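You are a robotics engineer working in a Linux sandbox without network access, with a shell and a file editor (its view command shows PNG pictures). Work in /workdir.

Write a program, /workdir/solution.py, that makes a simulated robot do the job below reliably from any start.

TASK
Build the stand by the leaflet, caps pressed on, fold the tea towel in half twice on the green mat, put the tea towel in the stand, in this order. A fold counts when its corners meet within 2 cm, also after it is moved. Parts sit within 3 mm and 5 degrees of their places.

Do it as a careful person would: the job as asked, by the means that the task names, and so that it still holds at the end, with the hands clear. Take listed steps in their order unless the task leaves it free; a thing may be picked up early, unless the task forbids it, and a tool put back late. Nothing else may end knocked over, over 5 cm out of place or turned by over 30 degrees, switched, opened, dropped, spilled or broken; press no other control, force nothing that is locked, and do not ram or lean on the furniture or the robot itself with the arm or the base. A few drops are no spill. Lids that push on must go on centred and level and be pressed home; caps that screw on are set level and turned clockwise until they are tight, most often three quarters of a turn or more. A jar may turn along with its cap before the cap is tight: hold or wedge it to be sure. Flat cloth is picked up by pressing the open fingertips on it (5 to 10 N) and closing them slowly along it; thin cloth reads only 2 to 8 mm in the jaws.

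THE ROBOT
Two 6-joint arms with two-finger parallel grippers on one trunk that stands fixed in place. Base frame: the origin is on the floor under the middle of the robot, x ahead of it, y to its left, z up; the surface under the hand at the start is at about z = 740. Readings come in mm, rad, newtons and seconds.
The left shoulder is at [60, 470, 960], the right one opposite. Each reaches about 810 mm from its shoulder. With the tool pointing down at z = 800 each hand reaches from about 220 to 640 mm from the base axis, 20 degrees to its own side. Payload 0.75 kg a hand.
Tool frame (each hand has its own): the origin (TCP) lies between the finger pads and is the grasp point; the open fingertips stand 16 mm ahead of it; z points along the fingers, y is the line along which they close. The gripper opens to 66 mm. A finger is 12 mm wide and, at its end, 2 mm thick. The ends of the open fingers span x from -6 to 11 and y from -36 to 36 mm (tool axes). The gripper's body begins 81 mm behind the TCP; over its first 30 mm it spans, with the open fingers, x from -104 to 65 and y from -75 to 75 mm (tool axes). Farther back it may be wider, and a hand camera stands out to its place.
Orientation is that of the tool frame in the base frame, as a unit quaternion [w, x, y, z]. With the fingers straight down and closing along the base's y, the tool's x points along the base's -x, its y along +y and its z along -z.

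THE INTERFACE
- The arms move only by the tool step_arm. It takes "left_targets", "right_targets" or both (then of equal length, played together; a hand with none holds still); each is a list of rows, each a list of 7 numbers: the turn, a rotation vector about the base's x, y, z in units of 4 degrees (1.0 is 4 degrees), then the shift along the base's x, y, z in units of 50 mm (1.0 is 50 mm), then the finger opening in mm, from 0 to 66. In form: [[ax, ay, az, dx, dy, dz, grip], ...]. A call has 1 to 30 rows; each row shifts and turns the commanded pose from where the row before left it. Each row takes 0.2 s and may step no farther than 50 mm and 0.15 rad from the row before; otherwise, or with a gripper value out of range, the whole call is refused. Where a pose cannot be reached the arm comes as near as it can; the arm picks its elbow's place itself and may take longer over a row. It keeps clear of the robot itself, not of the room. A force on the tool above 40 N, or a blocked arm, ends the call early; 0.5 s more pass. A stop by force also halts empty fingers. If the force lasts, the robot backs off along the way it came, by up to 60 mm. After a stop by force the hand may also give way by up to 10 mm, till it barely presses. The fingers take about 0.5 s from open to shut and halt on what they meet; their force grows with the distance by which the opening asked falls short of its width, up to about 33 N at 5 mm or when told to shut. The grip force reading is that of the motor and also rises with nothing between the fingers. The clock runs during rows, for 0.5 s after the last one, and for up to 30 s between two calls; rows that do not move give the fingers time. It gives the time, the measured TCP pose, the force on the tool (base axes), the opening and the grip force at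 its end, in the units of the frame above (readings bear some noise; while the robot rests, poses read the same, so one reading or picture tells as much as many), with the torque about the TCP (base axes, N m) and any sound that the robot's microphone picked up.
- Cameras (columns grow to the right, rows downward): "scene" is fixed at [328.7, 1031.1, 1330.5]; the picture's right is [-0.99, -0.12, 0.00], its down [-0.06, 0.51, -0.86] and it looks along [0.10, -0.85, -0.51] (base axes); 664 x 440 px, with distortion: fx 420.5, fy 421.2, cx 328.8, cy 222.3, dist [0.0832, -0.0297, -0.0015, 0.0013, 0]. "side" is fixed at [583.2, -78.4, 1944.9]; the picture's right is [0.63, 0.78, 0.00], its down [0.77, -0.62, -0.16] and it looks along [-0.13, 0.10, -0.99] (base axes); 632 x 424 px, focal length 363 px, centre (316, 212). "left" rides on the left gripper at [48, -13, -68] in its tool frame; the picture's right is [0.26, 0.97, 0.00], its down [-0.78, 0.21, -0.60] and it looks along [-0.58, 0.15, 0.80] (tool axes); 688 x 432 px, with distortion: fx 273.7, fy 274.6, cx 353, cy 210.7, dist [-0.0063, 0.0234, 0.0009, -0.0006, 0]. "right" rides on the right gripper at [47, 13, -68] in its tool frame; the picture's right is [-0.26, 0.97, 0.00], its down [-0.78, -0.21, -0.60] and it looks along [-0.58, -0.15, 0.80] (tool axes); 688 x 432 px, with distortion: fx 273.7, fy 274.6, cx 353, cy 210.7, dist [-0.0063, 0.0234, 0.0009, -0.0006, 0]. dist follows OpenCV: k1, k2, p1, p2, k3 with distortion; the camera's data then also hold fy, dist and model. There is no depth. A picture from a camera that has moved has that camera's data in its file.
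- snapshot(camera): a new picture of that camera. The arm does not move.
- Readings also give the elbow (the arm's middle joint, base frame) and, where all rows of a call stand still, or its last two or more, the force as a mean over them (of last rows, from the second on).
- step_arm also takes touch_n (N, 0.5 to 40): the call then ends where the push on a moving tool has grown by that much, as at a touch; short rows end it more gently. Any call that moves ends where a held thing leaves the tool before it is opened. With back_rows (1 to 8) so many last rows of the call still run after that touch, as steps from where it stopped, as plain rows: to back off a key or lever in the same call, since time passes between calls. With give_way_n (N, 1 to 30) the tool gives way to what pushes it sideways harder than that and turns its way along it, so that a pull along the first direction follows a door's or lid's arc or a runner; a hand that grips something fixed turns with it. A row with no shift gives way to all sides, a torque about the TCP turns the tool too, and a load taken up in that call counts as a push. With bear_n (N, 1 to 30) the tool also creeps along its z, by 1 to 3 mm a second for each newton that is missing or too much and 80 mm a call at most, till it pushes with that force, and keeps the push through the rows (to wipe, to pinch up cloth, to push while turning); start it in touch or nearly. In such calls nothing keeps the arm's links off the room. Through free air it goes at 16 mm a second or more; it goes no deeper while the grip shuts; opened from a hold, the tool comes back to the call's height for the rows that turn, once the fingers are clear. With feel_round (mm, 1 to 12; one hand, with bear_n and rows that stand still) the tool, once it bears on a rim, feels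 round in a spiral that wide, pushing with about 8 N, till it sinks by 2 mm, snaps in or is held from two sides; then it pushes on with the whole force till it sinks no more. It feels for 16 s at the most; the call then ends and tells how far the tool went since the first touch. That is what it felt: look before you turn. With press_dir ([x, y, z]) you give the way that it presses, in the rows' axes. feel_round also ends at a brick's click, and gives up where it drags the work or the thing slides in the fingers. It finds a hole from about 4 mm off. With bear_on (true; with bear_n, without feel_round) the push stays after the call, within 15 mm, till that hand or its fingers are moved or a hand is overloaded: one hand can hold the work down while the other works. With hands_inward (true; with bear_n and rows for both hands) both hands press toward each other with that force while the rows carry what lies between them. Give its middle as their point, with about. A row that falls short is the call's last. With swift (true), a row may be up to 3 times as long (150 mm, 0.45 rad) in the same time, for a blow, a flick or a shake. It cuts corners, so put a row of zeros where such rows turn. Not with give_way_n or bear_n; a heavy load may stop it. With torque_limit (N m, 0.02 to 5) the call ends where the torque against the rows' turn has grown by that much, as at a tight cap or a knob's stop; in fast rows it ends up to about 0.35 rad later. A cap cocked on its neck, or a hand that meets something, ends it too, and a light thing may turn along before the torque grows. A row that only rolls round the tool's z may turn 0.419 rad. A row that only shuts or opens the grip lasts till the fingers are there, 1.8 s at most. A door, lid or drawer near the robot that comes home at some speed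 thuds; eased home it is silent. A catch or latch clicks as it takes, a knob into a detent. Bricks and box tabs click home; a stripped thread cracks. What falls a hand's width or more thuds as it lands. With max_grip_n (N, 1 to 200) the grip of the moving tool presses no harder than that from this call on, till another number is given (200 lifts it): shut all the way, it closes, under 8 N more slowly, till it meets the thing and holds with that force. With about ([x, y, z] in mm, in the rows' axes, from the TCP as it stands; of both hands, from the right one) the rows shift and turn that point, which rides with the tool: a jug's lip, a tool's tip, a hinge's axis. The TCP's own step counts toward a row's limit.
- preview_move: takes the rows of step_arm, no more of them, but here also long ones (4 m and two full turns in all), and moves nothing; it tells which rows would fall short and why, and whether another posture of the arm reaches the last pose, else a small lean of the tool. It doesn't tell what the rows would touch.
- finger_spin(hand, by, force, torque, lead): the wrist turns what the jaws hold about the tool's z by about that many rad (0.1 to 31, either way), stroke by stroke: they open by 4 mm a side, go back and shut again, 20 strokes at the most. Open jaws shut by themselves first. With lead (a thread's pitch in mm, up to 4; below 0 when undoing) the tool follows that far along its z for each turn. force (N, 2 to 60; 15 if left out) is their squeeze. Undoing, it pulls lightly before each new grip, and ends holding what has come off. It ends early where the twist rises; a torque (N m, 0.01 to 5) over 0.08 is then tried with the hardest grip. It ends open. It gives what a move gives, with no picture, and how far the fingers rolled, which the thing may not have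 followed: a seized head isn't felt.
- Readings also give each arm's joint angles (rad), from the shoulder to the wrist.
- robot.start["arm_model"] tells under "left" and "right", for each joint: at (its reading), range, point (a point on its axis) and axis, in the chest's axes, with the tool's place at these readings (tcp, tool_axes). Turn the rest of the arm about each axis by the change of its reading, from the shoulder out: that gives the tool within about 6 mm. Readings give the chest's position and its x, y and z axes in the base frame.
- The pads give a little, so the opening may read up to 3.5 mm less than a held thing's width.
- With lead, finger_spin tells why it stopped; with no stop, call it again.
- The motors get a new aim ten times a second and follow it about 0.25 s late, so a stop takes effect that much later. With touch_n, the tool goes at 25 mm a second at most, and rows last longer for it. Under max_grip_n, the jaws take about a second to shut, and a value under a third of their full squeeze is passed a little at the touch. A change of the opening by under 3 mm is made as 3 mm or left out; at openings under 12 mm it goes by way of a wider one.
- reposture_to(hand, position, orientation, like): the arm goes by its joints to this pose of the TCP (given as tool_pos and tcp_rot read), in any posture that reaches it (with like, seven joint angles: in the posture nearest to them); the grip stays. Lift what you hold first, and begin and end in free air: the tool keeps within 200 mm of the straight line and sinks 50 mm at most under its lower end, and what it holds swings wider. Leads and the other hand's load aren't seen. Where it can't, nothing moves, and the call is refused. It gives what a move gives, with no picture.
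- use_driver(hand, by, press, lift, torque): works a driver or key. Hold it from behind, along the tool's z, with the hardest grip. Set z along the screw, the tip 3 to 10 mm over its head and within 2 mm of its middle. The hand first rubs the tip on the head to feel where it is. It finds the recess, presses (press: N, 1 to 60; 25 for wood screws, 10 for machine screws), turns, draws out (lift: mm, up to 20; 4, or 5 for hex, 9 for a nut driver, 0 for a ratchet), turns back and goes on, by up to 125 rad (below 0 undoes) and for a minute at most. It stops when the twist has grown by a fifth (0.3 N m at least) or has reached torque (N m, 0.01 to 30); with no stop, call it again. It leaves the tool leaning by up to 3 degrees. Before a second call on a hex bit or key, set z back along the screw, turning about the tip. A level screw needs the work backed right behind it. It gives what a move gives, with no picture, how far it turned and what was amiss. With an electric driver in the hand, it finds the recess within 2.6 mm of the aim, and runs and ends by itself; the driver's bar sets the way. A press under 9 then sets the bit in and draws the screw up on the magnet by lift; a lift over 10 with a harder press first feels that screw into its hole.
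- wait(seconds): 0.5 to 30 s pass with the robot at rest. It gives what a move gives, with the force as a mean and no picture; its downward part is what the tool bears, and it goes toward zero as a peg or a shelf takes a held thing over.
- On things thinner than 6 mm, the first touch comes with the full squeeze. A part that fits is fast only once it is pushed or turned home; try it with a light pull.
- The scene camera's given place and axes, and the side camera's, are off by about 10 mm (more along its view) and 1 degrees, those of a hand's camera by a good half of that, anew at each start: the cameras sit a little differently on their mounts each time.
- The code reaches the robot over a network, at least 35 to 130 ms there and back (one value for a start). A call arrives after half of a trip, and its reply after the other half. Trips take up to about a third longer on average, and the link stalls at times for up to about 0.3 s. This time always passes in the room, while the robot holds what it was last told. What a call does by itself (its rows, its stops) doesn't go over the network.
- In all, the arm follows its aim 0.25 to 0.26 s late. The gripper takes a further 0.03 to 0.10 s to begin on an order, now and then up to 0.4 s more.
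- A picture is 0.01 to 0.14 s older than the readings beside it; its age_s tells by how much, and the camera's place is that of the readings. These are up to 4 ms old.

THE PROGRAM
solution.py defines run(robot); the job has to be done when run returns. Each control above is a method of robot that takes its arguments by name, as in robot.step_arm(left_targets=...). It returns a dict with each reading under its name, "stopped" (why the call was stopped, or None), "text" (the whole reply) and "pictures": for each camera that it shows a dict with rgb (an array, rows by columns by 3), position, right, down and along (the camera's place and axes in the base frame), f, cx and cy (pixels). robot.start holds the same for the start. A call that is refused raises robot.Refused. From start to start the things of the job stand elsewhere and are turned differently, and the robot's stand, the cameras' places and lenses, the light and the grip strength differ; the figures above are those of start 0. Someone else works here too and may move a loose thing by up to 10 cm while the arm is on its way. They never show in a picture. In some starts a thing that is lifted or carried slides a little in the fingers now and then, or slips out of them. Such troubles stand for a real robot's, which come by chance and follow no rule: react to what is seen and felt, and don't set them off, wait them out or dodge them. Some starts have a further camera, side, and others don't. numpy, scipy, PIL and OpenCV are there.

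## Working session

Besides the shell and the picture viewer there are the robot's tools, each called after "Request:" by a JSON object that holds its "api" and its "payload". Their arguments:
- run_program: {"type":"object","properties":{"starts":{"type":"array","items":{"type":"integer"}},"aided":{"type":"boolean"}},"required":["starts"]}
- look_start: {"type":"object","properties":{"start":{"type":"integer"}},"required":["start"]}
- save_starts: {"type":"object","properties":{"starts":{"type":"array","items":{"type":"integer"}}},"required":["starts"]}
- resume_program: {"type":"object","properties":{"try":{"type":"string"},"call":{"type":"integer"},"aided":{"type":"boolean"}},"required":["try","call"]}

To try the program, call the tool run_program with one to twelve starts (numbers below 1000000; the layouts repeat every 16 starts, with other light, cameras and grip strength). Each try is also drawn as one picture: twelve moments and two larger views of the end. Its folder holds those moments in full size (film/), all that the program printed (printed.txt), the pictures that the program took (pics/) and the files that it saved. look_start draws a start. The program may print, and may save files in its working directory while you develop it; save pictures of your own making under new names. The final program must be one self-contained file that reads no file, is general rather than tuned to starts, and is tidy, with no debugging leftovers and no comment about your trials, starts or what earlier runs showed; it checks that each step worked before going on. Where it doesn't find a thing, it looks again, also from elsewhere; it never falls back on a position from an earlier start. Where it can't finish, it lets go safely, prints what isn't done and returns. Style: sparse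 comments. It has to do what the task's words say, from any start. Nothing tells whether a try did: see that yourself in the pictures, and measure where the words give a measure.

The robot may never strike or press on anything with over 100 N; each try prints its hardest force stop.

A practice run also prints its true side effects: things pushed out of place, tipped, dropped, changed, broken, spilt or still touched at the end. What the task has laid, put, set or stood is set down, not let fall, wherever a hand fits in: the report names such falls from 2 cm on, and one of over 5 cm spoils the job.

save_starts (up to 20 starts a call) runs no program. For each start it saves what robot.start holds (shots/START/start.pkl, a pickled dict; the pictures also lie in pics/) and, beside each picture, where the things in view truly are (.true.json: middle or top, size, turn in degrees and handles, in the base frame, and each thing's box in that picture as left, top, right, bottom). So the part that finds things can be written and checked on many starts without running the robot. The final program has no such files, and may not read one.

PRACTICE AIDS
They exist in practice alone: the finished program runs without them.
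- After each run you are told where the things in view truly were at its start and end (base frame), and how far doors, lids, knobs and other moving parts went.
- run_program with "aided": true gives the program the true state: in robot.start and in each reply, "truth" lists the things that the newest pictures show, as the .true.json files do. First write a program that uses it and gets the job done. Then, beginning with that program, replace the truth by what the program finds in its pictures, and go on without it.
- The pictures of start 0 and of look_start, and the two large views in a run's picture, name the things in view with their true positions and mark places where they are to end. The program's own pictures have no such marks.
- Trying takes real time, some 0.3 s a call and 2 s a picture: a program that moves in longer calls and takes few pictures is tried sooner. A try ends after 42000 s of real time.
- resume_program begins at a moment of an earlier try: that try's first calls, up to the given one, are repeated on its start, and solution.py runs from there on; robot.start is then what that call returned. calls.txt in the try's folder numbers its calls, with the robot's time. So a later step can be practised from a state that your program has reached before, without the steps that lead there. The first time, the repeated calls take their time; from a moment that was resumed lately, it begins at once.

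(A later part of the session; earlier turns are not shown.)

```bash
cd /workdir && cat src/e_find.py
```

```text
# ---------------------------------------------------------------- the parts and how they are found

SLAT_WIDTH, SLAT_HEIGHT, HOLE, HOLE_INSET = 18.0, 11.0, 4.85, 10.0
BASE, TRAY = TABLE + 12.0, TABLE + 9.0
DOWEL_X, DOWEL_Y, DOWEL, RED_TOP, WOOD_TOP = 130.0, 100.0, 3.95, 55.0, 67.0
CAP_HEIGHT, SIGN_TOP, SLATS_TOP = 19.0, 53.0, 44.0
MAT, TOWEL, STRIP, FOLDED = np.array([[170.0, 240.0], [140.0, 200.0], [70.0, 200.0], [70.0, 100.0]])
BAND = 35.5
HALF_TURN = frame(axes=rz(np.pi))


class Bar:
    """A kind of slat, or the same on its edge. Its frame lies in the middle of its underside, with x along it."""

    def __init__(self, name, colour, length, sign=(), flat=None):
        self.name, self.colour, self.length, self.flat = name, colour, length, flat or self
        width, self.height = (SLAT_HEIGHT, SLAT_WIDTH) if flat else (SLAT_WIDTH, SLAT_HEIGHT)
        self.grip_height, self.grip_width = (SIGN_TOP - 22, 7) if sign else (self.height - 7.5, width - 1)
        self.span = length - 2 * HOLE_INSET
        self.block = np.array([[-length / 2, -width / 2, 0], [length / 2, width / 2, self.height]])
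        self.holes = np.array([[side * self.span / 2, 0, self.height] for side in (-1, 1)])
        self.shape = Shape([self.block, *sign], rings=[] if flat else [(*hole, HOLE) for hole in self.holes])


LONG, SHORT = Bar('long slat', WOOD, 280.0), Bar('short slat', TEAL, 220.0)
TIPPED = [Bar('tipped ' + bar.name, bar.colour, bar.length, flat=bar) for bar in (LONG, SHORT)]
BOARD = Bar('price board', DARK, 220.0, [[[-80, -3.8, SLAT_HEIGHT], [80, 3.8, SIGN_TOP]]])


def discs(*profile):
    return np.concatenate([ring(0, 0, z, radius, np.arange(28) * np.pi / 14)[0] for z, radius in profile])


# The cap's frame lies in its middle, with z toward its head; the stub's lies in the top of a red dowel.
CAP = [discs((-9.5, 11), (4, 11)), discs((4, 11), (6.5, 12), (8.5, 11.3), (9.5, 9.3))]
STUB = [discs((SLATS_TOP - RED_TOP, DOWEL), (-1, DOWEL), (0, DOWEL - 0.8))]


def stand_shape(screens=()):
    """The stand's frame lies in the middle of the base's top, with x toward the wooden dowels."""
    rods = [(x, y, 0, WOOD_TOP if x > 0 else RED_TOP, DOWEL) for x in (-DOWEL_X, DOWEL_X) for y in (-DOWEL_Y, DOWEL_Y)]
    return Shape([[[-143, -113, -12], [143, 113, 0]]], rods, screens=screens)


def share_of(colour, points, shots):
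    """Which share of the points has that colour, going by the pictures that see them."""
    seen = np.array([shot.colour_at(points) for shot in shots])
    return (seen == colour).sum(0).sum(-1) / np.maximum((seen > 0).sum(0).sum(-1), 1)


def best_rectangle(chart, merits, half_x, half_y, band, step):
    """The level pose (height zero) of the rectangle with the most merit just inside it and the least just outside.

    Also gives the share of its outline that the merits bear out.
    """
    reach = int((np.hypot(half_x, half_y) + band) / chart.cell)
    x, y = np.meshgrid(*[np.arange(-reach, reach + 1) * chart.cell] * 2)
    peaks = []
    for turn in rad(np.arange(-90, 90, step)):
        c, s = np.cos(turn), np.sin(turn)
        out = np.maximum(np.abs(c * x + s * y) - half_x, np.abs(c * y - s * x) - half_y)
        mask = (-np.clip(2 * out / chart.cell, -1, 1) * (np.abs(out) < band)).astype(np.float32)
        merit = cv2.filter2D(merits.astype(np.float32), -1, mask, borderType=cv2.BORDER_CONSTANT) / np.abs(mask).sum()
        peaks.append((merit.max(), turn, chart.place(np.unravel_index(merit.argmax(), merit.shape)[::-1])))
    share, turn, spot = max(peaks, key=lambda peak: peak[0])
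    return frame(at_height(spot, 0), rz(turn)), share


def find_holes(shot, chart, z):
    """Dark spots in wood or teal: (colour, place)."""
    holes, turns = [], np.arange(8) * np.pi / 4
    green = lookup(shot.smooth[..., 1] * shot.clear, chart.pixels(shot, z))
    around = np.sort([np.roll(green, (6.8 / chart.cell * toward(turn)[:2]).round().astype(int), (1, 0))
                      for turn in turns], axis=0)
    depth = cv2.GaussianBlur(green, (0, 0), 2.2 / chart.cell) / (around[1:4].mean(0) + 1)
    lowest = (depth == cv2.erode(depth, np.ones((11, 11)))) & (depth < 0.9) & (around[0] > 0)
    for spot in chart.place(np.argwhere(lowest)[:, ::-1]):
        rim = shot.colour_at(ring(*spot, z, 7.0, turns)[0])
        if shot.colour_at([[*spot, z]])[0] not in (UNSEEN, RED):
            holes += [(colour, at_height(spot, z)) for colour in (WOOD, TEAL) if (rim == colour).sum() >= 5]
    return holes


def slat_guesses(shot, bar, holes):
    """Poses in which the bar might lie, going by two of the holes, or by one and the edges that run from it."""
    eye, line = shot.camera[:3, 3], np.linspace(12, bar.span - 40, 30)[:, None]
    for first, second in itertools.combinations(holes, 2):
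        scale = bar.span / norm(second - first)
        middle = eye + scale * ((first + second) / 2 - eye) - SLAT_HEIGHT * UP
        if -8 < middle[2] - TABLE < 35 and share_of(bar.colour, first + line * unit(second - first), [shot]) > 0.6:
            yield frame(middle, rz(bearing(second - first)))
    axes = np.array([rz(turn) for turn in rad(np.arange(0, 360, 0.5))])
    for spot in holes:
        lanes = [spot + line * axes[:, None, :, 0] + side * axes[:, None, :, 1] for side in (-13, -5, 5, 13)]
        shades = [lookup(shot.smooth * shot.clear[..., None], shot.project(lane)) for lane in lanes]
        seen = np.min(shades, axis=(0, 3)) > 0
        steps = [np.minimum(norm(a - b, axis=2) / (norm(a + b, axis=2) + 1), 0.08) for a, b in (shades[:2], shades[2:])]
        filled = np.minimum(share_of(bar.colour, lanes[1], [shot]), share_of(bar.colour, lanes[2], [shot]))
        best = (filled + (seen * sum(steps)).sum(1) / (seen.sum(1) + 3)).argmax()
        for level in (TABLE, TRAY) if filled[best] > 0.7 else ():
            hole = eye + (spot - eye) * (level + SLAT_HEIGHT - eye[2]) / (spot[2] - eye[2])
            yield frame(hole + bar.span / 2 * axes[best, :, 0] - SLAT_HEIGHT * UP, axes[best])


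def find_slats(shots, low, high):
    """The slats that lie flat in a region: (bar, pose, merit), best first. One end may be covered."""
    chart, found = Chart(low, high, 1.0), []
    every = {shot: find_holes(shot, chart, TRAY + 7) for shot in shots}
    marks = {shot: shot.project([spot for _, spot in holes]) for shot, holes in every.items() if holes}
    for shot, holes in every.items():
        for bar in (LONG, SHORT):
            spine, spread = np.linspace(*bar.holes, 30), np.array([2, 2, 2, 0.1, 0.5, 1])
            for guess in slat_guesses(shot, bar, [spot for colour, spot in holes if colour == bar.colour]):
                pose, support = fit(bar.shape, guess, [shot], spread)
                if support > 0.5 and len(shots) > 1:
                    pose, support = fit(bar.shape, pose, shots, spread)
                colours = np.array([other.colour_at(apply(pose, spine)) for other in shots])
                if support > 0.5 and (colours == bar.colour).any(0).sum() > 10:
                    matched = sum(any(norm(pixels - other.project(hole), axis=1).min() < 4 for other, pixels in marks.items())
                                  for hole in apply(pose, bar.holes))
                    found.append((bar, pose, support * np.sqrt(np.mean(colours.any(0))) * (0.6 + 0.2 * matched)))
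    return distinct(found)


def tipped_guesses(shot, bar):
    """Where a tipped slat might be, going by straight lines with a strip of its colour and size beside them: (bar, pose, merit)."""
    eye, along = shot.camera[:3, 3], np.arange(-bar.length, bar.length, 2.0)
    lines = [cv2.createLineSegmentDetector().detect(shot.rgb[..., channel] * shot.clear)[0] for channel in (0, 2)]
    window = np.pad(np.pad(np.full(int(bar.span / 2), 2 / bar.span), 10), 10, constant_values=-0.04)
    for first, second in shot.on_plane(np.concatenate(lines), TRAY + 14).reshape(-1, 2, 3):
        if norm(second - first) < 70 or norm((first - eye)[:2]) > 400:
            continue
        line = frame((first + second) / 2, rz(bearing(second - first)))
        line = line @ frame([0, np.sign(apply(inverse(line), eye)[1]) * SLAT_HEIGHT / 2, 0])
        _, aside, above = apply(inverse(line), eye)
        across = np.sign(aside) * np.array([-8.5, 0, 8.5, 8.5 + bar.height * abs(aside) / above])
        lanes = apply(line, np.stack(np.broadcast_arrays(along, across[:, None], 0), -1))
        shades, colours = lookup(shot.smooth, shot.project(lanes)), shot.colour_at(lanes[1])
        steps = norm(shades - shades[1], axis=2) / (norm(shades + shades[1], axis=2) + 1)
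        merits = np.tanh(np.minimum(steps[0], steps[2:].max(0)) / 0.07) * (colours == bar.colour)
        merits = np.convolve(np.where(colours == UNSEEN, 0.5, merits), window, 'same')
        if merits.max() > 0.5:
            yield bar, line @ frame([along[merits.argmax()], 0, -bar.height]), 0.7 * merits.max()


def find_tipped(shot, bar, guess):
    """The tipped slat near guess, going by the holes that it shows to a slanted view, and its merit."""
    eye, holes, depths = shot.camera[:3, 3], [], []
    x, y = np.meshgrid(np.arange(-50, 50, 0.5), np.arange(-20, 20, 0.5))
    for end in (-1, 1):
        spots = apply(guess, np.stack([x + end * bar.span / 2, y, 0 * x + bar.height / 2], -1))
        green = cv2.GaussianBlur(lookup(shot.smooth[..., 1], shot.project(spots)), (0, 0), 3)
        solid = green * (shot.colour_at(spots) == bar.colour)
        depth = 1 - (green + 1) / (np.minimum(np.roll(solid, 15, 1), np.roll(solid, -15, 1)) + 1)
        holes.append(spots.reshape(-1, 3)[depth.argmax()])
        depths.append(depth.max())
    first, second = eye + (holes - eye) * bar.span / norm(holes[1] - holes[0])
    pose = frame((first + second) / 2, rz(bearing(second - first)))
    pose = pose @ frame([0, -np.sign(apply(inverse(pose), eye)[1]) * SLAT_HEIGHT / 2, -bar.height / 2])
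    pose, support = fit(bar.shape, pose, [shot], np.array([1, 1.5, 1.5, 0.1, 0.5, 0.5]))
    say('   tipped', pose[:3, 3], np.array(depths), float(support))  #dev
    return pose, (0.6 + 0.3 * support) * (min(depths) > 0.2 and support > 0.35 and pose[2, 3] > TABLE - 6)


def distinct(found):
    slats = []
    for bar, pose, merit in sorted(found, key=lambda slat: -slat[2]):
        if not any(lies_along(bar, pose, other, 14 if merit > 0.7 else 24) for _, other, _ in slats):
            slats.append((bar, pose, merit))
    return slats


def lies_along(bar, pose, other, within):
    ends = apply(inverse(other) @ pose, bar.holes)
    return abs(ends[:, 1].mean()) < within and abs(ends[:, 0].mean()) < bar.span / 2 and np.ptp(ends[:, 1]) < 50


def find_board(shot, near):
    """The price board standing within reach of a pose, and its merit. Its lettering faces its own y."""
    grey = shot.smooth.max(2)
    dark = (grey < 0.42 * np.percentile(grey[shot.clear > 0], 90)) & (shot.colours == DARK)
    merits = (2.0 * cv2.morphologyEx(dark.astype(np.uint8), cv2.MORPH_CLOSE, np.ones((9, 9))) - 1) * shot.clear
    chart = Chart(near[:2, 3] - 250, near[:2, 3] + 250, 2.0)
    level = raised(best_rectangle(chart, lookup(merits, chart.pixels(shot, near[2, 3] + 15)), 108, 14, 14, 1.0)[0], near[2, 3])
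    options = []
    for across in range(-15, 16, 3):
        pose = search(BOARD.shape, level @ frame([0, across, 0]), [shot], np.array([6, 1.5, 0, 0, 0, 1.5]), 1500)
        options.append(fit(BOARD.shape, pose, [shot], np.array([2, 2, 2, 0.1, 0.3, 1])))
    pose, support = max(options, key=lambda option: (merits * shot.cover(BOARD.shape.corners, option[0])).sum())
    side = np.sign(apply(inverse(pose), shot.camera[:3, 3])[1])
    face = apply(pose, [[x, 3.8 * side, z] for x in range(-70, 70, 2) for z in range(22, 44, 2)])
    shades = lookup(grey, shot.project(face))
    lettered = np.mean(shades > 1.6 * np.percentile(shades, 25)) > 0.06
    say('   board', pose[:3, 3], support, float(np.mean(shades > 1.6 * np.percentile(shades, 25))))  #dev
    filled = merits[shot.cover(BOARD.shape.corners, pose) > 0].mean()
    return pose if lettered == (side > 0) else pose @ HALF_TURN, support * (filled > 0.6)


def squared(held):
    """The pose in the hand that the pads give a bar: midway between them and parallel to them."""
    along, across = unit(held[:3, 0] * [1, 0, 1]), np.sign(held[1, 1]) * np.array([0, 1, 0])
    return frame(held[:3, 3] * [1, 0, 1], np.c_[along, across, np.cross(along, across)])


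def pivoted(held, angle):
    pads = np.array([1.0, 0.0, 11.0])
    return frame(pads, ry(angle)) @ shifted(held, -pads)


def pivot_by_edges(shot, bar, held):
    fits = [fit(Shape([bar.block]), shot.tool @ pivoted(held, rad(angle)), [shot], np.array([0.01, 0.3, 0.01, 0.01, 5, 0.3]))
            for angle in (-6, -3, 0, 3, 6)]
    return turn_of(inverse(shot.tool) @ max(fits, key=lambda option: option[1])[0] @ inverse(held))[1]


def pivot_by_hole(shot, bar, held, near):
    angles = near + rad(np.arange(-3.5, 3.5, 0.04))
    lanes = [[-np.sign(held[0, 0]) * (bar.span / 2 + x), np.sign(held[1, 1]) * y, SLAT_HEIGHT]
             for x in range(-9, 10) for y in (-7, -4, -3, -2, -1, 0, 1)]
    pixels = shot.project([apply(shot.tool @ pivoted(held, angle), lanes) for angle in angles])
    colours = lookup(shot.smooth * shot.arm.tint, pixels).reshape(len(angles), 19, -1, 3)
    hole = colours[:, 6:13].mean(1)
    rim = np.minimum(np.minimum(colours[:, :4].mean(1), colours[:, 15:].mean(1)), hole[:, :1])
    # A finger, which has no colour, may hide a part of the hole.
    depth = (np.maximum(rim - hole, 0)[..., 1] * (np.ptp(rim, axis=2) > 20)).mean(1) / colours[..., 1].max()
    return angles[depth.argmax()] if depth.max() > 0.04 else np.nan


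def pivot_in_hand(before, shot, bar, held):
    """How far a held slat has turned between the pads since the picture before, and whether that is more than they give."""
    if bar is BOARD:
        return 0.0, False
    rough = pivot_by_edges(shot, bar, held) - pivot_by_edges(before, bar, held)
    fine = pivot_by_hole(shot, bar, held, rough) - pivot_by_hole(before, bar, held, 0)
    say('      pivot', float(deg(rough)), float(deg(fine)))  #dev
    return (rough, abs(rough) > rad(1.8)) if np.isnan(fine) else (fine, not -1.1 < deg(fine) < 0.6)


def find_stand(shots, mat, level, low, high):
    """The rough pose of the stand, built up to level, and whether its red dowels are where that puts them."""
    chart = Chart(low, high, 3.0)
    colours = chart.colours(shots, BASE + level / 2)
    merits = 1.0 * np.isin(colours, (PALE, TEAL)) - np.isin(colours, (WOOD, GREEN, RED))
    merits = np.where(on_mat(chart, mat, 25), -1, merits)
    pose = raised(best_rectangle(chart, merits, 143, 91 if level else 113, 20, 2.0)[0], BASE)
    shape = stand_shape([[[-139, -109, 0], [139, 109, level]]] if level else ())
    pose = search(shape, pose, shots, np.array([10, 14, 0, 0, 0, 3]), 20000)
    pose, _ = fit(shape, pose, shots, np.array([3, 3, 2, 0.2, 0.2, 1]))
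    shafts = [[-DOWEL_X, y, z] for y in (-DOWEL_Y, DOWEL_Y) for z in np.arange(level + 3, RED_TOP, 3)]
    pose = max((pose, pose @ HALF_TURN), key=lambda option: share_of(RED, apply(option, shafts), shots))
    return pose, share_of(RED, apply(pose, shafts), shots)


def solid_red(red, scale):
    """The parts of a red mask, at scale pixels to the mm, that are as broad as a cap; printed lines are not."""
    _, labels, stats, _ = cv2.connectedComponentsWithStats((~red).astype(np.uint8), connectivity=4)
    filled = (red | (stats[labels, cv2.CC_STAT_AREA] < 80 * scale ** 2)).astype(np.uint8)
    size = int(8 * scale) * 2 + 1
    core = cv2.morphologyEx(filled, cv2.MORPH_OPEN, cv2.getStructuringElement(cv2.MORPH_ELLIPSE, (size, size)))
    return filled & cv2.dilate(core, np.ones((int(scale) * 2 + 1,) * 2))


def find_caps(shots, low, high):
    """Rough places of the red blobs of a cap's size."""
    level, chart, caps = TRAY + 8, Chart(low, high, 1.0), []
    for shot in shots:
        colours = lookup(shot.colours, chart.pixels(shot, level), cv2.INTER_NEAREST)
        _, _, stats, middles = cv2.connectedComponentsWithStats(solid_red(colours == RED, 1.0))
        for area, spot in zip(stats[1:, cv2.CC_STAT_AREA], chart.place(middles[1:])):
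            if area < 1400:
                caps.append((norm(spot - shot.camera[:2, 3]), at_height(spot, level)))
    kept = []
    for _, spot in sorted(caps, key=lambda cap: cap[0]):
        if all(norm(spot - other) > 22 for other in kept):
            kept.append(spot)
    return kept


def red_near(shot, centre, reach):
    return (shot.colours == RED) & (shot.cover([discs((-reach, reach), (reach, reach))], frame(centre)) > 0)


def match(solids, pose, shots, blobs, steps):
    """Moves pose along x, y, z and about z until its outlines best cover the blobs; returns it and the overlap."""
    def overlap(pose):
        masks = [shot.cover(solids, pose) & shot.clear for shot in shots]
        both = sum(cv2.countNonZero(mask & blob) for mask, blob in zip(masks, blobs))
        return both / max(sum(map(cv2.countNonZero, masks + blobs)) - both, 1)

    blobs, best = [blob.astype(np.uint8) for blob in blobs], -1.0
    moves = [move for move in np.r_[np.diag(steps), -np.diag(steps)] if move.any()]
    for share in (1, 0.5, 0.25, 0.1, 0.05):
        for _ in range(12):
            options = [frame(pose[:3, 3] + share * move[:3], rz(rad(share * move[3])) @ pose[:3, :3]) for move in moves]
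            score, option = max(((overlap(option), option) for option in [pose] + options), key=lambda pair: pair[0])
            if score <= best:
                break
            best, pose = score, option
    return pose, best


def cap_pose(shots, spot):
    """The pose of the cap at spot, upright, on its side or on its head, and how well it fits."""
    blobs = [solid_red(red_near(shot, spot, 26), shot.lens[0, 0] / norm(spot - shot.camera[:3, 3])) for shot in shots]
    pose, overlap = match(CAP, frame(spot), shots, blobs, [3, 3, 3, 0])
    options = [match(CAP, frame(pose[:3, 3], axes), shots, blobs, [1, 1, 1, turn])
               for axes, turn in [(rx(np.pi), 0)] + [(rz(rad(turn)) @ ry(rad(86)), 15) for turn in range(0, 360, 60)]]
    other = max(options, key=lambda option: option[1])
    say('   cap', pose[:3, 3], overlap, np.array([option[1] for option in options]))  #dev
    return other if other[1] > overlap + 0.015 else (pose, overlap)


def find_mat(shots):
    chart = Chart((200, -520), (780, 460), 4.0)
    colours = chart.colours(shots, TABLE)
    return raised(best_rectangle(chart, 1.0 * (colours == GREEN) - (colours == WOOD), *MAT, 20, 2.0)[0], CLOTH)


def on_mat(chart, mat, inset):
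    return (np.abs(apply(inverse(mat), np.stack([chart.x, chart.y, 0 * chart.x], -1))[..., :2]) < MAT - inset).all(-1)


class ClothView:
    """Tells cloth from what it lies on in some pictures. Poses of cloth are level."""

    level, region = CLOTH, ((150, -480), (780, 460))

    def __init__(self, shots, mat):
        self.shots, self.mat = shots, mat

    def merits(self, chart):
        colours = chart.colours(self.shots, self.level)
        cloth = np.isin(colours, (PALE, RED)) | on_mat(chart, self.mat, 6) & np.isin(colours, (WOOD, DARK))
        return np.select([cloth, colours == UNSEEN], [1, 0], -1).astype(np.float32)

    def whole(self, half, ahead=0.0):
        """The rectangle of cloth with these half sizes, x pointing roughly ahead, and how well it fits."""
        chart = Chart(*self.region, 3.0)
        pose, share = best_rectangle(chart, self.merits(chart), *half, 24, 2.0)
        return raised(pose if pose[:3, 0] @ toward(ahead) > 0 else pose @ HALF_TURN, self.level), share

    def corner(self, guess, side, legs, reach, turns=12):
        """The corner near guess, where the edge that x points out of meets the one on the given side, and how clear it is.

        legs are the lengths of the two edges to go by.
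        """
        size = max(legs) + 1.5 * reach + 10
        chart, peaks = Chart(guess[:2, 3] - size, guess[:2, 3] + size, 1.0), []
        merits = self.merits(chart)
        x, y = np.meshgrid(*[np.arange(-leg - reach - 6, reach + 7) for leg in legs[::-1]], indexing='ij')
        spots, near = np.stack([x + 0.5, side * (y + 0.5), 0 * x], -1), np.maximum(np.abs(x), np.abs(y)) <= reach
        for turn in rad(np.arange(-turns, turns + 1, 1.5)):
            pose = guess @ frame(axes=rz(turn))
            seen = lookup(merits, chart.cells(apply(pose, spots - [0.5, side * 0.5, 0])), cv2.INTER_NEAREST)
            shares = []
            for axis, leg in enumerate(legs):
                steps = np.mean([(np.roll(seen, k, axis) > 0) & (np.roll(seen, -1 - k, axis) < 0) for k in range(5)], axis=0)
                total = np.cumsum(steps, 1 - axis)
                shares.append((total - np.roll(total, leg, 1 - axis)) / leg)
            merit = np.sqrt(np.maximum(shares[0] * shares[1], 0)) * near
            peaks.append((merit.max(), pose @ frame(spots.reshape(-1, 3)[merit.argmax()])))
        share, pose = max(peaks, key=lambda peak: peak[0])
        return pose, share

    def covered(self, corner, side):
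        """For what length each edge of a corner, first the one that x points out of, borders on neither mat nor table."""
        chart, along = Chart(corner[:2, 3] - 100, corner[:2, 3] + 100, 1.0), np.arange(-80.0, 12)
        edges = [[[12, side * y, 0] for y in along], [[x, side * 12, 0] for x in along]]
        colours = lookup(chart.colours(self.shots, CLOTH), chart.cells(apply(corner, edges)), cv2.INTER_NEAREST)
        return np.isin(colours, (DARK, PALE)).sum(1)

    def shortfall(self, corner):
        """Where along the y of a corner the pile ends, and how far its top layer, told by the red band, stops short of that."""
        along, found = np.arange(-95.0, 30), []
        for inset in (14, 24, 34):
            spots = apply(corner, np.stack(np.broadcast_arrays(np.arange(-3.0, 4)[:, None] - inset, along, 3.0), -1))
            colours = self.shots[0].colour_at(spots)
            cloth = np.flatnonzero(np.isin(colours, (PALE, RED, WOOD)).mean(0) > 0.5)
            band = np.flatnonzero(np.convolve((colours == RED).mean(0), np.ones(8), 'valid') > 6.8)
            if len(cloth) and len(band):
                end = along[cloth[np.argmax(np.r_[np.diff(cloth), 99] > 8)]]
                found.append((end, end - along[band[0]] - BAND))
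        return max(found, key=lambda pair: pair[1]) if found else (0, np.inf)


class StandView(ClothView):
    """Cloth in the stand, whose floor is pale too, but greyer."""

    level = BASE + 1.0

    def __init__(self, shots, mat, stand):
        super().__init__(shots, mat)
        self.region = stand[:2, 3] - 210, stand[:2, 3] + 210
        for shot in shots:
            red, _, blue = (cv2.GaussianBlur(channel, (0, 0), 1) for channel in shot.tinted())
            floor = shot.cover([list(itertools.product((-118, 0, 118), (-88, 88), [0]))], stand) > 0
            warmth, pale = red / blue, shot.colours == PALE
            grey = warmth < np.percentile(np.r_[warmth[pale & floor], 1], (10, 80)).mean()
            shot.colours[pale & grey | ~floor & np.isin(shot.colours, (WOOD, DARK))] = GREEN
```

```bash
cd /workdir && cat src/f_hand.py src/i_run.py src/b_arm.py
```

```text
# ---------------------------------------------------------------- looking, taking and setting down

CAMERA_TURN = rad(14.5)
CLEAR = TABLE + 145


def leaned(arm, pose, pivot=None, margin=0.1):
    """The pose, leaned away from the shoulder about pivot just enough to be in reach."""
    pivot = pose[:3, 3] if pivot is None else pivot
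    axis = toward(arm.natural_heading(pivot) - np.pi / 2)
    for angle in rad(np.arange(0, 60, 2.0)):
        option = frame(pivot, spin(axis * angle)) @ shifted(pose, -pivot)
        if arm.margin(option) > margin or arm.ik(option)[4] < JOINT_LOW[4] + margin:
            return option
    return pose


def view_pose(arm, target, heading, distance, slant=9.0, tilt=0.0):
    """The camera faces heading and sees target slant degrees below its picture's top, tilt degrees off the vertical."""
    pose = tool_pose(target, heading - arm.side * CAMERA_TURN)
    sight = rz(heading) @ ry(np.pi - rad(slant)) @ UP
    pose = shifted(pose, -distance * sight - pose[:3, :3] @ arm.mount[:3, 3])
    pose = frame(target, spin(toward(heading - np.pi / 2) * rad(tilt - slant))) @ shifted(pose, -target)
    return leaned(arm, pose, target, 0.15)


def tip_pose(point, heading, pitch=0.0):
    """The tool with the lowest corner of its fingertips at point."""
    pose = tool_pose(point, heading, pitch)
    return shifted(pose, -pose[:3, :3] @ [8 * np.tanh(pitch * 8), 0, TIP])


def least_pitch(arm, point, heading, margin=0.12, most=40):
    for pitch in rad(np.arange(0, most + 1, 2.5)):
        if arm.margin(tip_pose(point, heading, pitch)) > margin:
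            break
    return pitch


def handy(arm, point, heading):
    """heading or its opposite, whichever suits the wrist; it is biased toward the middle of the table."""
    best = arm.natural_heading(point) - 0.25 * arm.side
    return best + wrap(heading - best, np.pi)


class Hands(Rig):
    """Moves that serve every kind of part."""

    def travel(self, arm, *poses, height=CLEAR, opening=None):
        """Goes to the first pose over the given height, and on through the others."""
        start, end = arm.goal, poses[0]
        over = [leaned(arm, raised(pose, height - pose[2, 3]), margin=0.0) for pose in (start, end) if pose[2, 3] < height - 1]
        if opening is not None and start[2, 3] < height - 1:
            self.move(arm, over.pop(0))
        arm.grip = arm.grip if opening is None else opening
        self.move(arm, *over, *poses)

    def rest(self, arm):
        self.travel(arm, tool_pose(arm.shoulder + [280, 0, 20], 0))

    def look(self, arm, target, heading, distance, slant=9.0, tilt=9.0, tag=''):
        self.travel(arm, view_pose(arm, target, heading, distance, slant, tilt), opening=OPEN if arm.grip else None)
        return self.shoot(arm, tag)

    def grasp(self, arm, pose, opening):
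        """Comes down along the fingers and shuts them; returns the width held."""
        back = -pose[:3, 2]
        self.travel(arm, shifted(pose, 45 * back), shifted(pose, 22 * back), opening=opening)
        self.settle(arm, within=2.5, tries=2)
        self.lower(arm, pose)
        arm.taken = pose
        return self.jaws(arm, 0)

    def lower(self, arm, pose):
        """Comes down to pose, the last of the way by the readings."""
        self.move(arm, raised(pose, 5), speed=50)
        for _ in range(2):
            left = arm.pose[2, 3] - pose[2, 3]
            if left > 1.2:
                self.sink(arm, [raised(arm.goal, -min(left - 0.3, 7))], arm.aim - arm.reading_for(arm.goal), 4.0)

    def let_go(self, arm, by=14.0):
        self.jaws(arm, min(arm.opening + by, OPEN))
        arm.taken = None
        self.move(arm, leaned(arm, shifted(arm.goal, -30 * arm.goal[:3, 2]), margin=0.0), speed=100)

    def free_hands(self):
        """Puts back what the hands hold and takes them out of the way."""
        for arm in sorted(self.arms, key=lambda arm: arm.taken is not None):
            if arm.taken is not None and self.jaws(arm, 0) > 4:
                self.travel(arm, raised(arm.taken, 20))
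                self.lower(arm, arm.taken)
            elif arm.grip < 1 < arm.opening:
                self.lay_down(arm)
            if arm.grip < 1:
                self.let_go(arm)
            self.rest(arm)

    def lay_down(self, arm):
        """Lowers held cloth until the fingertips are at the table or touch something, and opens wide."""
        with contextlib.suppress(Trouble):
            self.follow({arm: [leaned(arm, raised(arm.goal, TABLE + TIP + 10 - arm.goal[2, 3]))]}, 40, touch_n=12)
        self.let_go(arm, OPEN)

    def sink(self, arm, poses, bias, step):
        """Goes through poses in short rows, with the offset of the aim that home_in has found."""
        rows = []
        for a, b in zip([arm.goal] + poses, poses):
            count = int(norm((b - a)[:3, 3]) / step) + 1
            rows += [arm.reading_for(blend(a, b, (k + 1) / count)) + bias for k in range(count)]
        arm.goal = poses[-1]
        return self.send({arm: rows + rows[-1:]})

    def press(self, arm, forces, floor):
        """Pushes straight down with each force in turn, until the tool is down to floor or something snaps in."""
        bias, snaps = arm.aim - arm.reading_for(arm.goal), self.snaps
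        for force in forces:
            arm.goal = frame(at_height(arm.goal[:3, 3], arm.pose[2, 3]), arm.goal[:3, :3])
            if arm.goal[2, 3] < floor or self.snaps > snaps:
                break
            q = arm.reading_for(arm.goal)
            aim = q + bias + GIVE * arm.torques(q, -force * UP)
            stopped = self.send({arm: [(arm.aim + aim) / 2, aim, aim]})
            say('   press', force, (arm.pose - arm.goal)[:3, 3], deg(turn_of(arm.pose @ inverse(arm.goal))), arm.force)  #dev
            if stopped:
                break


# ---------------------------------------------------------------- the whole job

class Job(Folder):
    def steps(self):
        steps = [('calibrating the hands', self.prepare), ('clearing the base', self.clear_base), ('making room', self.make_room)]
        steps += [(f'part {count + 1} of the stand', functools.partial(self.add, count)) for count in range(len(LEAFLET))]
        steps += [(f'cap {count + 1}', functools.partial(self.add_cap, count)) for count in range(len(CAP_SEATS))]
        return steps + [('the first fold', self.fold_lengthwise), ('the second fold', self.fold_across),
                        ('smoothing the hem', self.smooth), ('matching the corners', self.match_corners),
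                        ('putting the towel in the stand', self.stow), ('laying the towel flat', self.tidy),
                        ('matching the corners again', self.match_again)]

    def make_room(self):
        self.square_towel(22)
        self.free_hands()

    def attempt(self, step):
        """Runs a step; returns what went wrong, if anything did."""
        try:
            step()
        except (Trouble, self.robot.Refused) as trouble:
            say('TROUBLE', self.calls, trouble, '|', *[f.name for f in traceback.extract_tb(trouble.__traceback__)[1:]]); peek(self, 'trouble')  #dev
            return trouble
        return None

    def work(self, steps):
        for done, (name, step) in enumerate(steps):
            for self.troubled in (False, True, True, True):
                trouble = self.attempt(step)
                if trouble is None:
                    break
                self.slats, self.caps = [], []
                self.attempt(self.free_hands)
            else:
                print(f'Stopped at {name}: {trouble}. Not done: {", ".join(name for name, _ in steps[done:])}.')
                return
            checkpoint(self, name)  #dev


def run(robot):
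    job = Job(robot)
    job.work(job.steps())


# ---------------------------------------------------------------- arms

UPPER_ARM, FOREARM, HAND = np.array([59.6, 0.0, 300.0]), 300.0, 199.8
TIP = 16.0
OPEN = 66.0
SIDEWAYS = [0, 3, 5]
JOINT_LOW = np.array([-2.0, -1.6, 0.45, -2.6, 0.15, -2.9])
JOINT_HIGH = np.array([2.0, 1.17, 2.95, 2.6, 2.1, 2.9])
FRICTION, LOAD_FRICTION = rad([0.33, 0.1, 0.38, 0.15, 0.1, 0.2]), rad([0, 0.08, 0, 0, 0, 0])
SAG = rad([0.0, 0.13, 0.085, 0.0, 0.0, 0.0])
GIVE = rad([0.25, 0.25, 0.25, 0.8, 0.6, 0.8])


class Arm:
    """Kinematics, calibration and friction state of one arm."""

    def __init__(self, name, start):
        self.name = name
        self.side = 1 if name == 'left' else -1
        self.shoulder = np.array(start['arm_model'][name]['point'][1]) + start['chest position']
        self.errors = np.zeros(16)
        self.tint = np.ones(3, np.float32)
        self.grip, self.taken = OPEN, None
        self.update(start)
        self.aim, self.steps = self.read.copy(), 0
        self.slack = np.zeros(6)
        self.goal = self.pose
        self.mount = inverse(self.fk(self.read)) @ camera_pose(start['pictures'][name])

    def update(self, reply):
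        w, x, y, z = reply[self.name + '_tcp_rot']
        axes = Rotation.from_quat([x, y, z, w]).as_matrix()
        self.read = self.ik(frame(reply[self.name + '_tool_pos'], axes))
        self.opening = reply[self.name + '_grip_width']
        self.force = np.array(reply[self.name + '_contact_force'])

    def fk(self, q):
        upper = rz(q[0]) @ ry(q[1])
        fore = upper @ ry(q[2])
        axes = fore @ rz(q[3]) @ ry(q[4]) @ rz(q[5])
        return frame(self.shoulder + upper @ UPPER_ARM + FOREARM * fore[:, 2] + HAND * axes[:, 2], axes)

    def ik(self, pose):
        wrist = pose[:3, 3] - HAND * pose[:3, 2] - self.shoulder
        upper, crook = norm(UPPER_ARM), np.arctan2(UPPER_ARM[0], UPPER_ARM[2])
        bend = np.arccos(np.clip((wrist @ wrist - upper ** 2 - FOREARM ** 2) / (2 * upper * FOREARM), -1, 1))
        waist = bearing(wrist)
        lift = (np.arctan2(norm(wrist[:2]), wrist[2]) - crook
                - np.arctan2(FOREARM * np.sin(bend), upper + FOREARM * np.cos(bend)))
        rest = (rz(waist) @ ry(lift + bend + crook)).T @ pose[:3, :3]
        return np.array([waist, lift, bend + crook, bearing(rest[:, 2]),
                         np.arccos(np.clip(rest[2, 2], -1, 1)), np.arctan2(rest[2, 1], -rest[2, 0])])

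    def margin(self, pose):
        """How far the nearest joint is from its limit at this pose; below zero it is out of reach."""
        q = self.ik(pose)
        return min((q - JOINT_LOW).min(), (JOINT_HIGH - q).min())

    @staticmethod
    def load(q):
        """Rough gravity torque on each joint, N m."""
        fore = ry(q[1] + q[2])
        hand = fore @ rz(q[3]) @ ry(q[4])
        lever = np.cross(hand[:, 2], -0.7 * UP)
        elbow = lever[1] + 4.1 * fore[0, 2]
        shoulder = elbow + 0.024 * (ry(q[1]) @ UPPER_ARM)[0]
        return np.array([0.0, shoulder, elbow, lever @ fore[:, 2], lever @ hand[:, 1], 0.0])

    def offsets(self, q, errors=None):
        errors = self.errors if errors is None else errors
        flex = np.r_[0, errors[12:16], 0] * (self.load(q) - [0, 8, 4, 0, 0, 0])
        return rad(errors[:6] + flex)

    def true_camera(self, q, errors=None):
        errors = self.errors if errors is None else errors
        mount = frame(self.mount[:3, 3] + errors[6:9], spin(rad(errors[9:12])) @ self.mount[:3, :3])
        return self.fk(q + self.offsets(q, errors)) @ mount

    @property
    def pose(self):
        return self.fk(self.read + self.offsets(self.read))

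    def reading_for(self, pose):
        q = self.ik(pose)
        return q - self.offsets(q)

    def lag(self, q, slack):
        """How far the joints rest from their aim after moving in the directions slack (-1 to 1)."""
        load = self.load(q)
        return SAG * load - slack * (FRICTION + LOAD_FRICTION * np.abs(load))

    def torques(self, q, force):
        """The joint torques, in N m, with which the fingertips exert a force."""
        tip = apply(self.fk(q), TIP * UP)
        return np.array([(apply(self.fk(q + 1e-3 * joint), TIP * UP) - tip) @ force for joint in np.eye(6)])

    def natural_heading(self, point):
        return bearing(point - self.shoulder)


def camera_pose(picture):
    axes = np.array([picture['right'], picture['down'], picture['along']], float).T
    return frame(picture['position'], Rotation.from_matrix(axes).as_matrix())


class Rig:
    """Moves the arms to true poses and takes pictures."""

    def __init__(self, robot):
        self.robot = robot
        self.left, self.right = Arm('left', robot.start), Arm('right', robot.start)
        self.arms = (self.left, self.right)
        self.snaps = 0
        self.clock = 0.0  #dev
        self.calls = 0  #dev
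        self.truth = robot.start.get('truth')  #dev

    def note(self, reply):
        for arm in self.arms:
            arm.update(reply)
        self.snaps += bool(re.search(r'heard:.*snap', reply['text']))
        self.clock = reply['clock']  #dev
        self.calls += 1  #dev
        self.reply = reply  #dev
        for line in reply['text'].split('\n'):  #dev
            if 'sound' in line.lower() or 'heard' in line.lower(): say('   SOUND', self.calls, line)  #dev
        return reply

    def aim_at(self, arm, q):
        """Gives the arm an absolute aim: steps let its aim drift, and after a stop it is not known."""
        aim = arm.fk(q)
        x, y, z, w = Rotation.from_matrix(aim[:3, :3]).as_quat()
        self.note(self.robot.reposture_to(hand=arm.name, position=aim[:3, 3].tolist(), orientation=[w, x, y, z]))
        arm.aim, arm.steps = q, 0

    def resync(self, arm, pose):
        q = arm.reading_for(pose)
        arm.goal, arm.slack = pose, np.clip((q - arm.read) / rad(0.3), -1, 1)
        self.aim_at(arm, q - arm.lag(q, arm.slack))

    def send(self, aims, grips=None, **options):
        """Plays joint aims, {arm: [q, ...]}, ramping to any new grips; returns why it was stopped, if it was."""
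        count, first = len(next(iter(aims.values()))), 0
        widths = {arm: np.linspace(arm.grip, (grips or {}).get(arm, arm.grip), count + 1)[1:] for arm in aims}
        while first < count:
            rows, part = {}, slice(first, first + 30)
            for arm, path in aims.items():
                poses = [arm.fk(q) for q in [arm.aim] + path[part]]
                rows[arm.name + '_targets'] = [
                    [*(deg(turn_of(b @ inverse(a))) / 4).tolist(), *((b - a)[:3, 3] / 50).tolist(), float(width)]
                    for a, b, width in zip(poses, poses[1:], widths[arm][part])]
                arm.aim, arm.grip, arm.steps = path[part][-1], widths[arm][part][-1], arm.steps + 1
            reply = self.note(self.robot.step_arm(**rows, **options))
            keep('step', self.calls, [(a.name, a.aim.copy(), a.read.copy(), a.force, np.array(reply[a.name + '_moment']), reply.get(a.name + '_mean force'), a.slack.copy()) for a in aims])  #dev
            stopped = reply['stopped'] or ('out of reach' if 'out of reach' in reply['text'] else None)
            if stopped: say('   STOP', stopped, [l for l in reply['text'].split('\n') if 'reach' in l])  #dev
            slip = re.search(r'row (\d+).*left the tool', stopped or '')
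            if slip and grips:
                # Cloth that shifts between moving jaws counts as lost.
                first += int(slip[1])
                for arm in aims:
                    arm.grip = widths[arm][first - 1]
                    self.aim_at(arm, aims[arm][first - 1])
            elif stopped:
                for arm in aims:
                    self.resync(arm, arm.pose)
                return stopped
            else:
                first += 30
        return None

    @staticmethod
    def eased(paths, speed):
        """The places on the paths, counted in poses, of rows that ease in and out."""
        spans = np.max([[max(norm((b - a)[:3, 3]), 270 * norm(turn_of(b @ inverse(a))), 1e-3)
                         for a, b in zip(path, path[1:])] for path in paths], axis=0)
        marks, steps = np.r_[0, np.cumsum(spans)], []
        while sum(steps) < marks[-1]:
            steps.insert(0, min(0.2 * speed, 6.0 * 2 ** min(len(steps), 4)))
        if len(steps) > 3:
            steps = [steps[0] / 2] + steps
        return np.interp(np.cumsum(steps) / sum(steps) * marks[-1], marks, np.arange(len(marks)))

    def follow(self, paths, speed=180.0, pressing=False, push=None, **options):
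        """Moves along {arm: [pose, ...]} together, at no speed a row to each pose.

        push is {arm: the force to exert, one for all poses or one for each}.
        """
        paths = {arm: [arm.goal] + path for arm, path in paths.items()}
        count = len(next(iter(paths.values())))
        places = self.eased(paths.values(), speed) if speed else range(1, count)
        aims, slacks = {}, {}
        for arm, path in paths.items():
            aims[arm] = []
            last, slack = arm.reading_for(path[0]), arm.slack
            for place in places:
                k = min(int(place), count - 2)
                pose = blend(path[k], path[k + 1], place - k)
                q = arm.reading_for(pose)
                if arm.margin(pose) < min(-0.06, arm.margin(path[0]) - 0.01) or abs(q[5] - last[5]) > 1:
                    raise Trouble(f'the {arm.name} arm cannot reach {pose[:3, 3].round()}')
                torque = arm.torques(q, np.resize(push[arm], (count - 1, 3))[min(int(np.ceil(place)), count - 1) - 1]) if push else np.zeros(6)
                slack = np.clip(slack + (q - last) / rad(0.1), -1, 1)
                slack[1:3] = np.where(np.abs(torque) > 0.3, np.sign(torque), slack)[1:3]
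                if pressing:
                    slack[1] = max(slack[1], 0.3)
                last = q
                aims[arm].append(q + GIVE * torque - arm.lag(q, slack))
            slacks[arm] = slack
        aims = self.within_limits(aims)
        for arm, path in paths.items():
            arm.goal, arm.slack = path[-1], slacks[arm]
        return self.send(aims, **options)

    @staticmethod
    def within_limits(aims):
        """Splits the rows that would step too far."""
        out = {arm: [] for arm in aims}
        for row in zip(*aims.values()):
            lasts = [out[arm][-1] if out[arm] else arm.aim for arm in aims]
            pairs = [(arm.fk(a), arm.fk(b)) for arm, a, b in zip(aims, lasts, row)]
            parts = int(max(max(norm((b - a)[:3, 3]) / 47, norm(turn_of(b @ inverse(a))) / 0.143) for a, b in pairs)) + 1
            for arm, a, b in zip(aims, lasts, row):
                out[arm] += [a + (b - a) * (k + 1) / parts for k in range(parts)]
        return out

    def move(self, arm, *poses, speed=180.0):
        """A free move; a wide turn of the wrist goes the way that its joint allows."""
        if arm.steps > 10 and arm.goal[2, 3] > TABLE + 120:
            with contextlib.suppress(self.robot.Refused):
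                self.aim_at(arm, arm.aim)
        path = [arm.goal]
        for pose in poses:
            start, roll = path[-1], (arm.ik(path[-1])[5], arm.ik(pose)[5])
            if abs(roll[1] - roll[0]) > 1.5:
                for share in (0.25, 0.5, 0.75):
                    fingers = unit(start[:3, 2] + share * (pose[:3, 2] - start[:3, 2]))
                    axes = spin(np.cross(start[:3, 2], fingers)) @ start[:3, :3]
                    q = arm.ik(frame(blend(start, pose, share)[:3, 3], axes))
                    path.append(arm.fk(np.r_[q[:5], roll[0] + share * (roll[1] - roll[0])]))
            path.append(pose)
        self.move_together({arm: path[1:]}, speed)

    def move_together(self, paths, speed=180.0, **options):
        stopped = self.follow(paths, speed, **options)
        if stopped:
            raise Trouble(f'a move was stopped: {stopped}')

    def settle(self, *arms, within=1.0, tries=5):
        """Works off what friction left of the way to the goal."""
        for _ in range(tries):
            aims = {}
            for arm in arms:
                miss = arm.goal @ inverse(arm.pose)
                if max(norm((arm.goal - arm.pose)[:3, 3]), 130 * norm(turn_of(miss))) < within:
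                    continue
                q = arm.reading_for(arm.goal)
                due = np.abs(q - arm.read) > within * rad([0.055, 0.055, 0.08, 0.15, 0.15, 0.2])
                way = np.sign(q - arm.read)
                onward = due & (way * arm.slack > 0.99)
                arm.slack = np.where(due, way, arm.slack)
                aim = np.where(onward, arm.aim + q - arm.read, np.where(due, q - arm.lag(q, 0.85 * arm.slack), arm.aim))
                aims[arm] = [(arm.aim + aim) / 2, aim]
            if not aims or self.send(aims):
                break
            say('      settle', *[np.r_[(a.goal - a.pose)[:3, 3], deg(turn_of(a.goal @ inverse(a.pose)))] for a in aims])  #dev

    def home_in(self, arm, pose, within=0.35, tries=14):
        """Comes down onto pose again and again, each time with only the joints that are still off."""
        want = arm.reading_for(pose)
        out, radius = toward(want[0]), norm((pose[:3, 3] - arm.shoulder)[:2])
        away = rad([0.6, -1.2, -1.3, 0.8, 2.5, 1.0])
        lag, back = arm.lag(want, -np.sign(away)), arm.lag(want, np.sign(away))
        moving, count, still = np.ones(6, bool), np.zeros(6), arm.aim
        for attempt in range(tries):
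            rows = [want + away - back] * 2 + [want + share * away - lag for share in (0.5, 0.15, 0)]
            if self.send({arm: [np.where(moving, row, still) for row in rows]}):
                raise Trouble('the hand was stopped above the stand')
            count += moving
            lag += moving * (arm.read - arm.aim - lag) / np.minimum(count, 3)
            still = arm.aim.copy()
            still[SIDEWAYS] = (arm.read - (lag + back) / 2)[SIDEWAYS]
            miss, turn = apply(pose, TIP * UP) - apply(arm.pose, TIP * UP), turn_of(pose @ inverse(arm.pose))[2]
            allowed = within * (1 + 0.08 * attempt)
            swing = miss @ np.cross(UP, out)
            moving[0] = abs(swing) > allowed
            moving[[1, 2, 4]] = abs(miss @ out) > 1.3 * allowed or abs(miss[2]) > 2
            want[0] = arm.read[0] + moving[0] * swing / radius
            twist = turn - (want[0] - arm.read[0])
            moving[3], moving[5] = False, 130 * abs(twist) > allowed
            want[5] = arm.read[5] - twist
            say('      home', np.array([miss @ out, swing, miss[2], deg(turn)]), moving.astype(int))  #dev
            if not moving.any():
                break
        arm.goal, arm.slack = arm.pose, -np.sign(away)
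        arm.slack[SIDEWAYS] = 0
        return still - arm.read

    def jaws(self, arm, opening, rows=1, **options):
        arm.grip = opening
        self.send({arm: [arm.aim] * rows}, **options)
        return arm.opening

    def shoot(self, arm, tag=''):
        reply = self.robot.snapshot(camera=arm.name)
        picture = reply['pictures'][arm.name]
        self.truth = reply.get('truth')  #dev
        shot = Shot(picture, arm)
        say('   shot', self.calls + 1, arm.name, tag, 't', self.clock, arm.pose[:3, 3])  #dev
        self.calls += 1  #dev
        keep('shot', self.calls, tag, arm.name, {**picture, 'rgb': packed(picture['rgb']), 'tint': arm.tint}, arm.errors.copy(), arm.mount, arm.opening, self.truth)  #dev
        return shot
```

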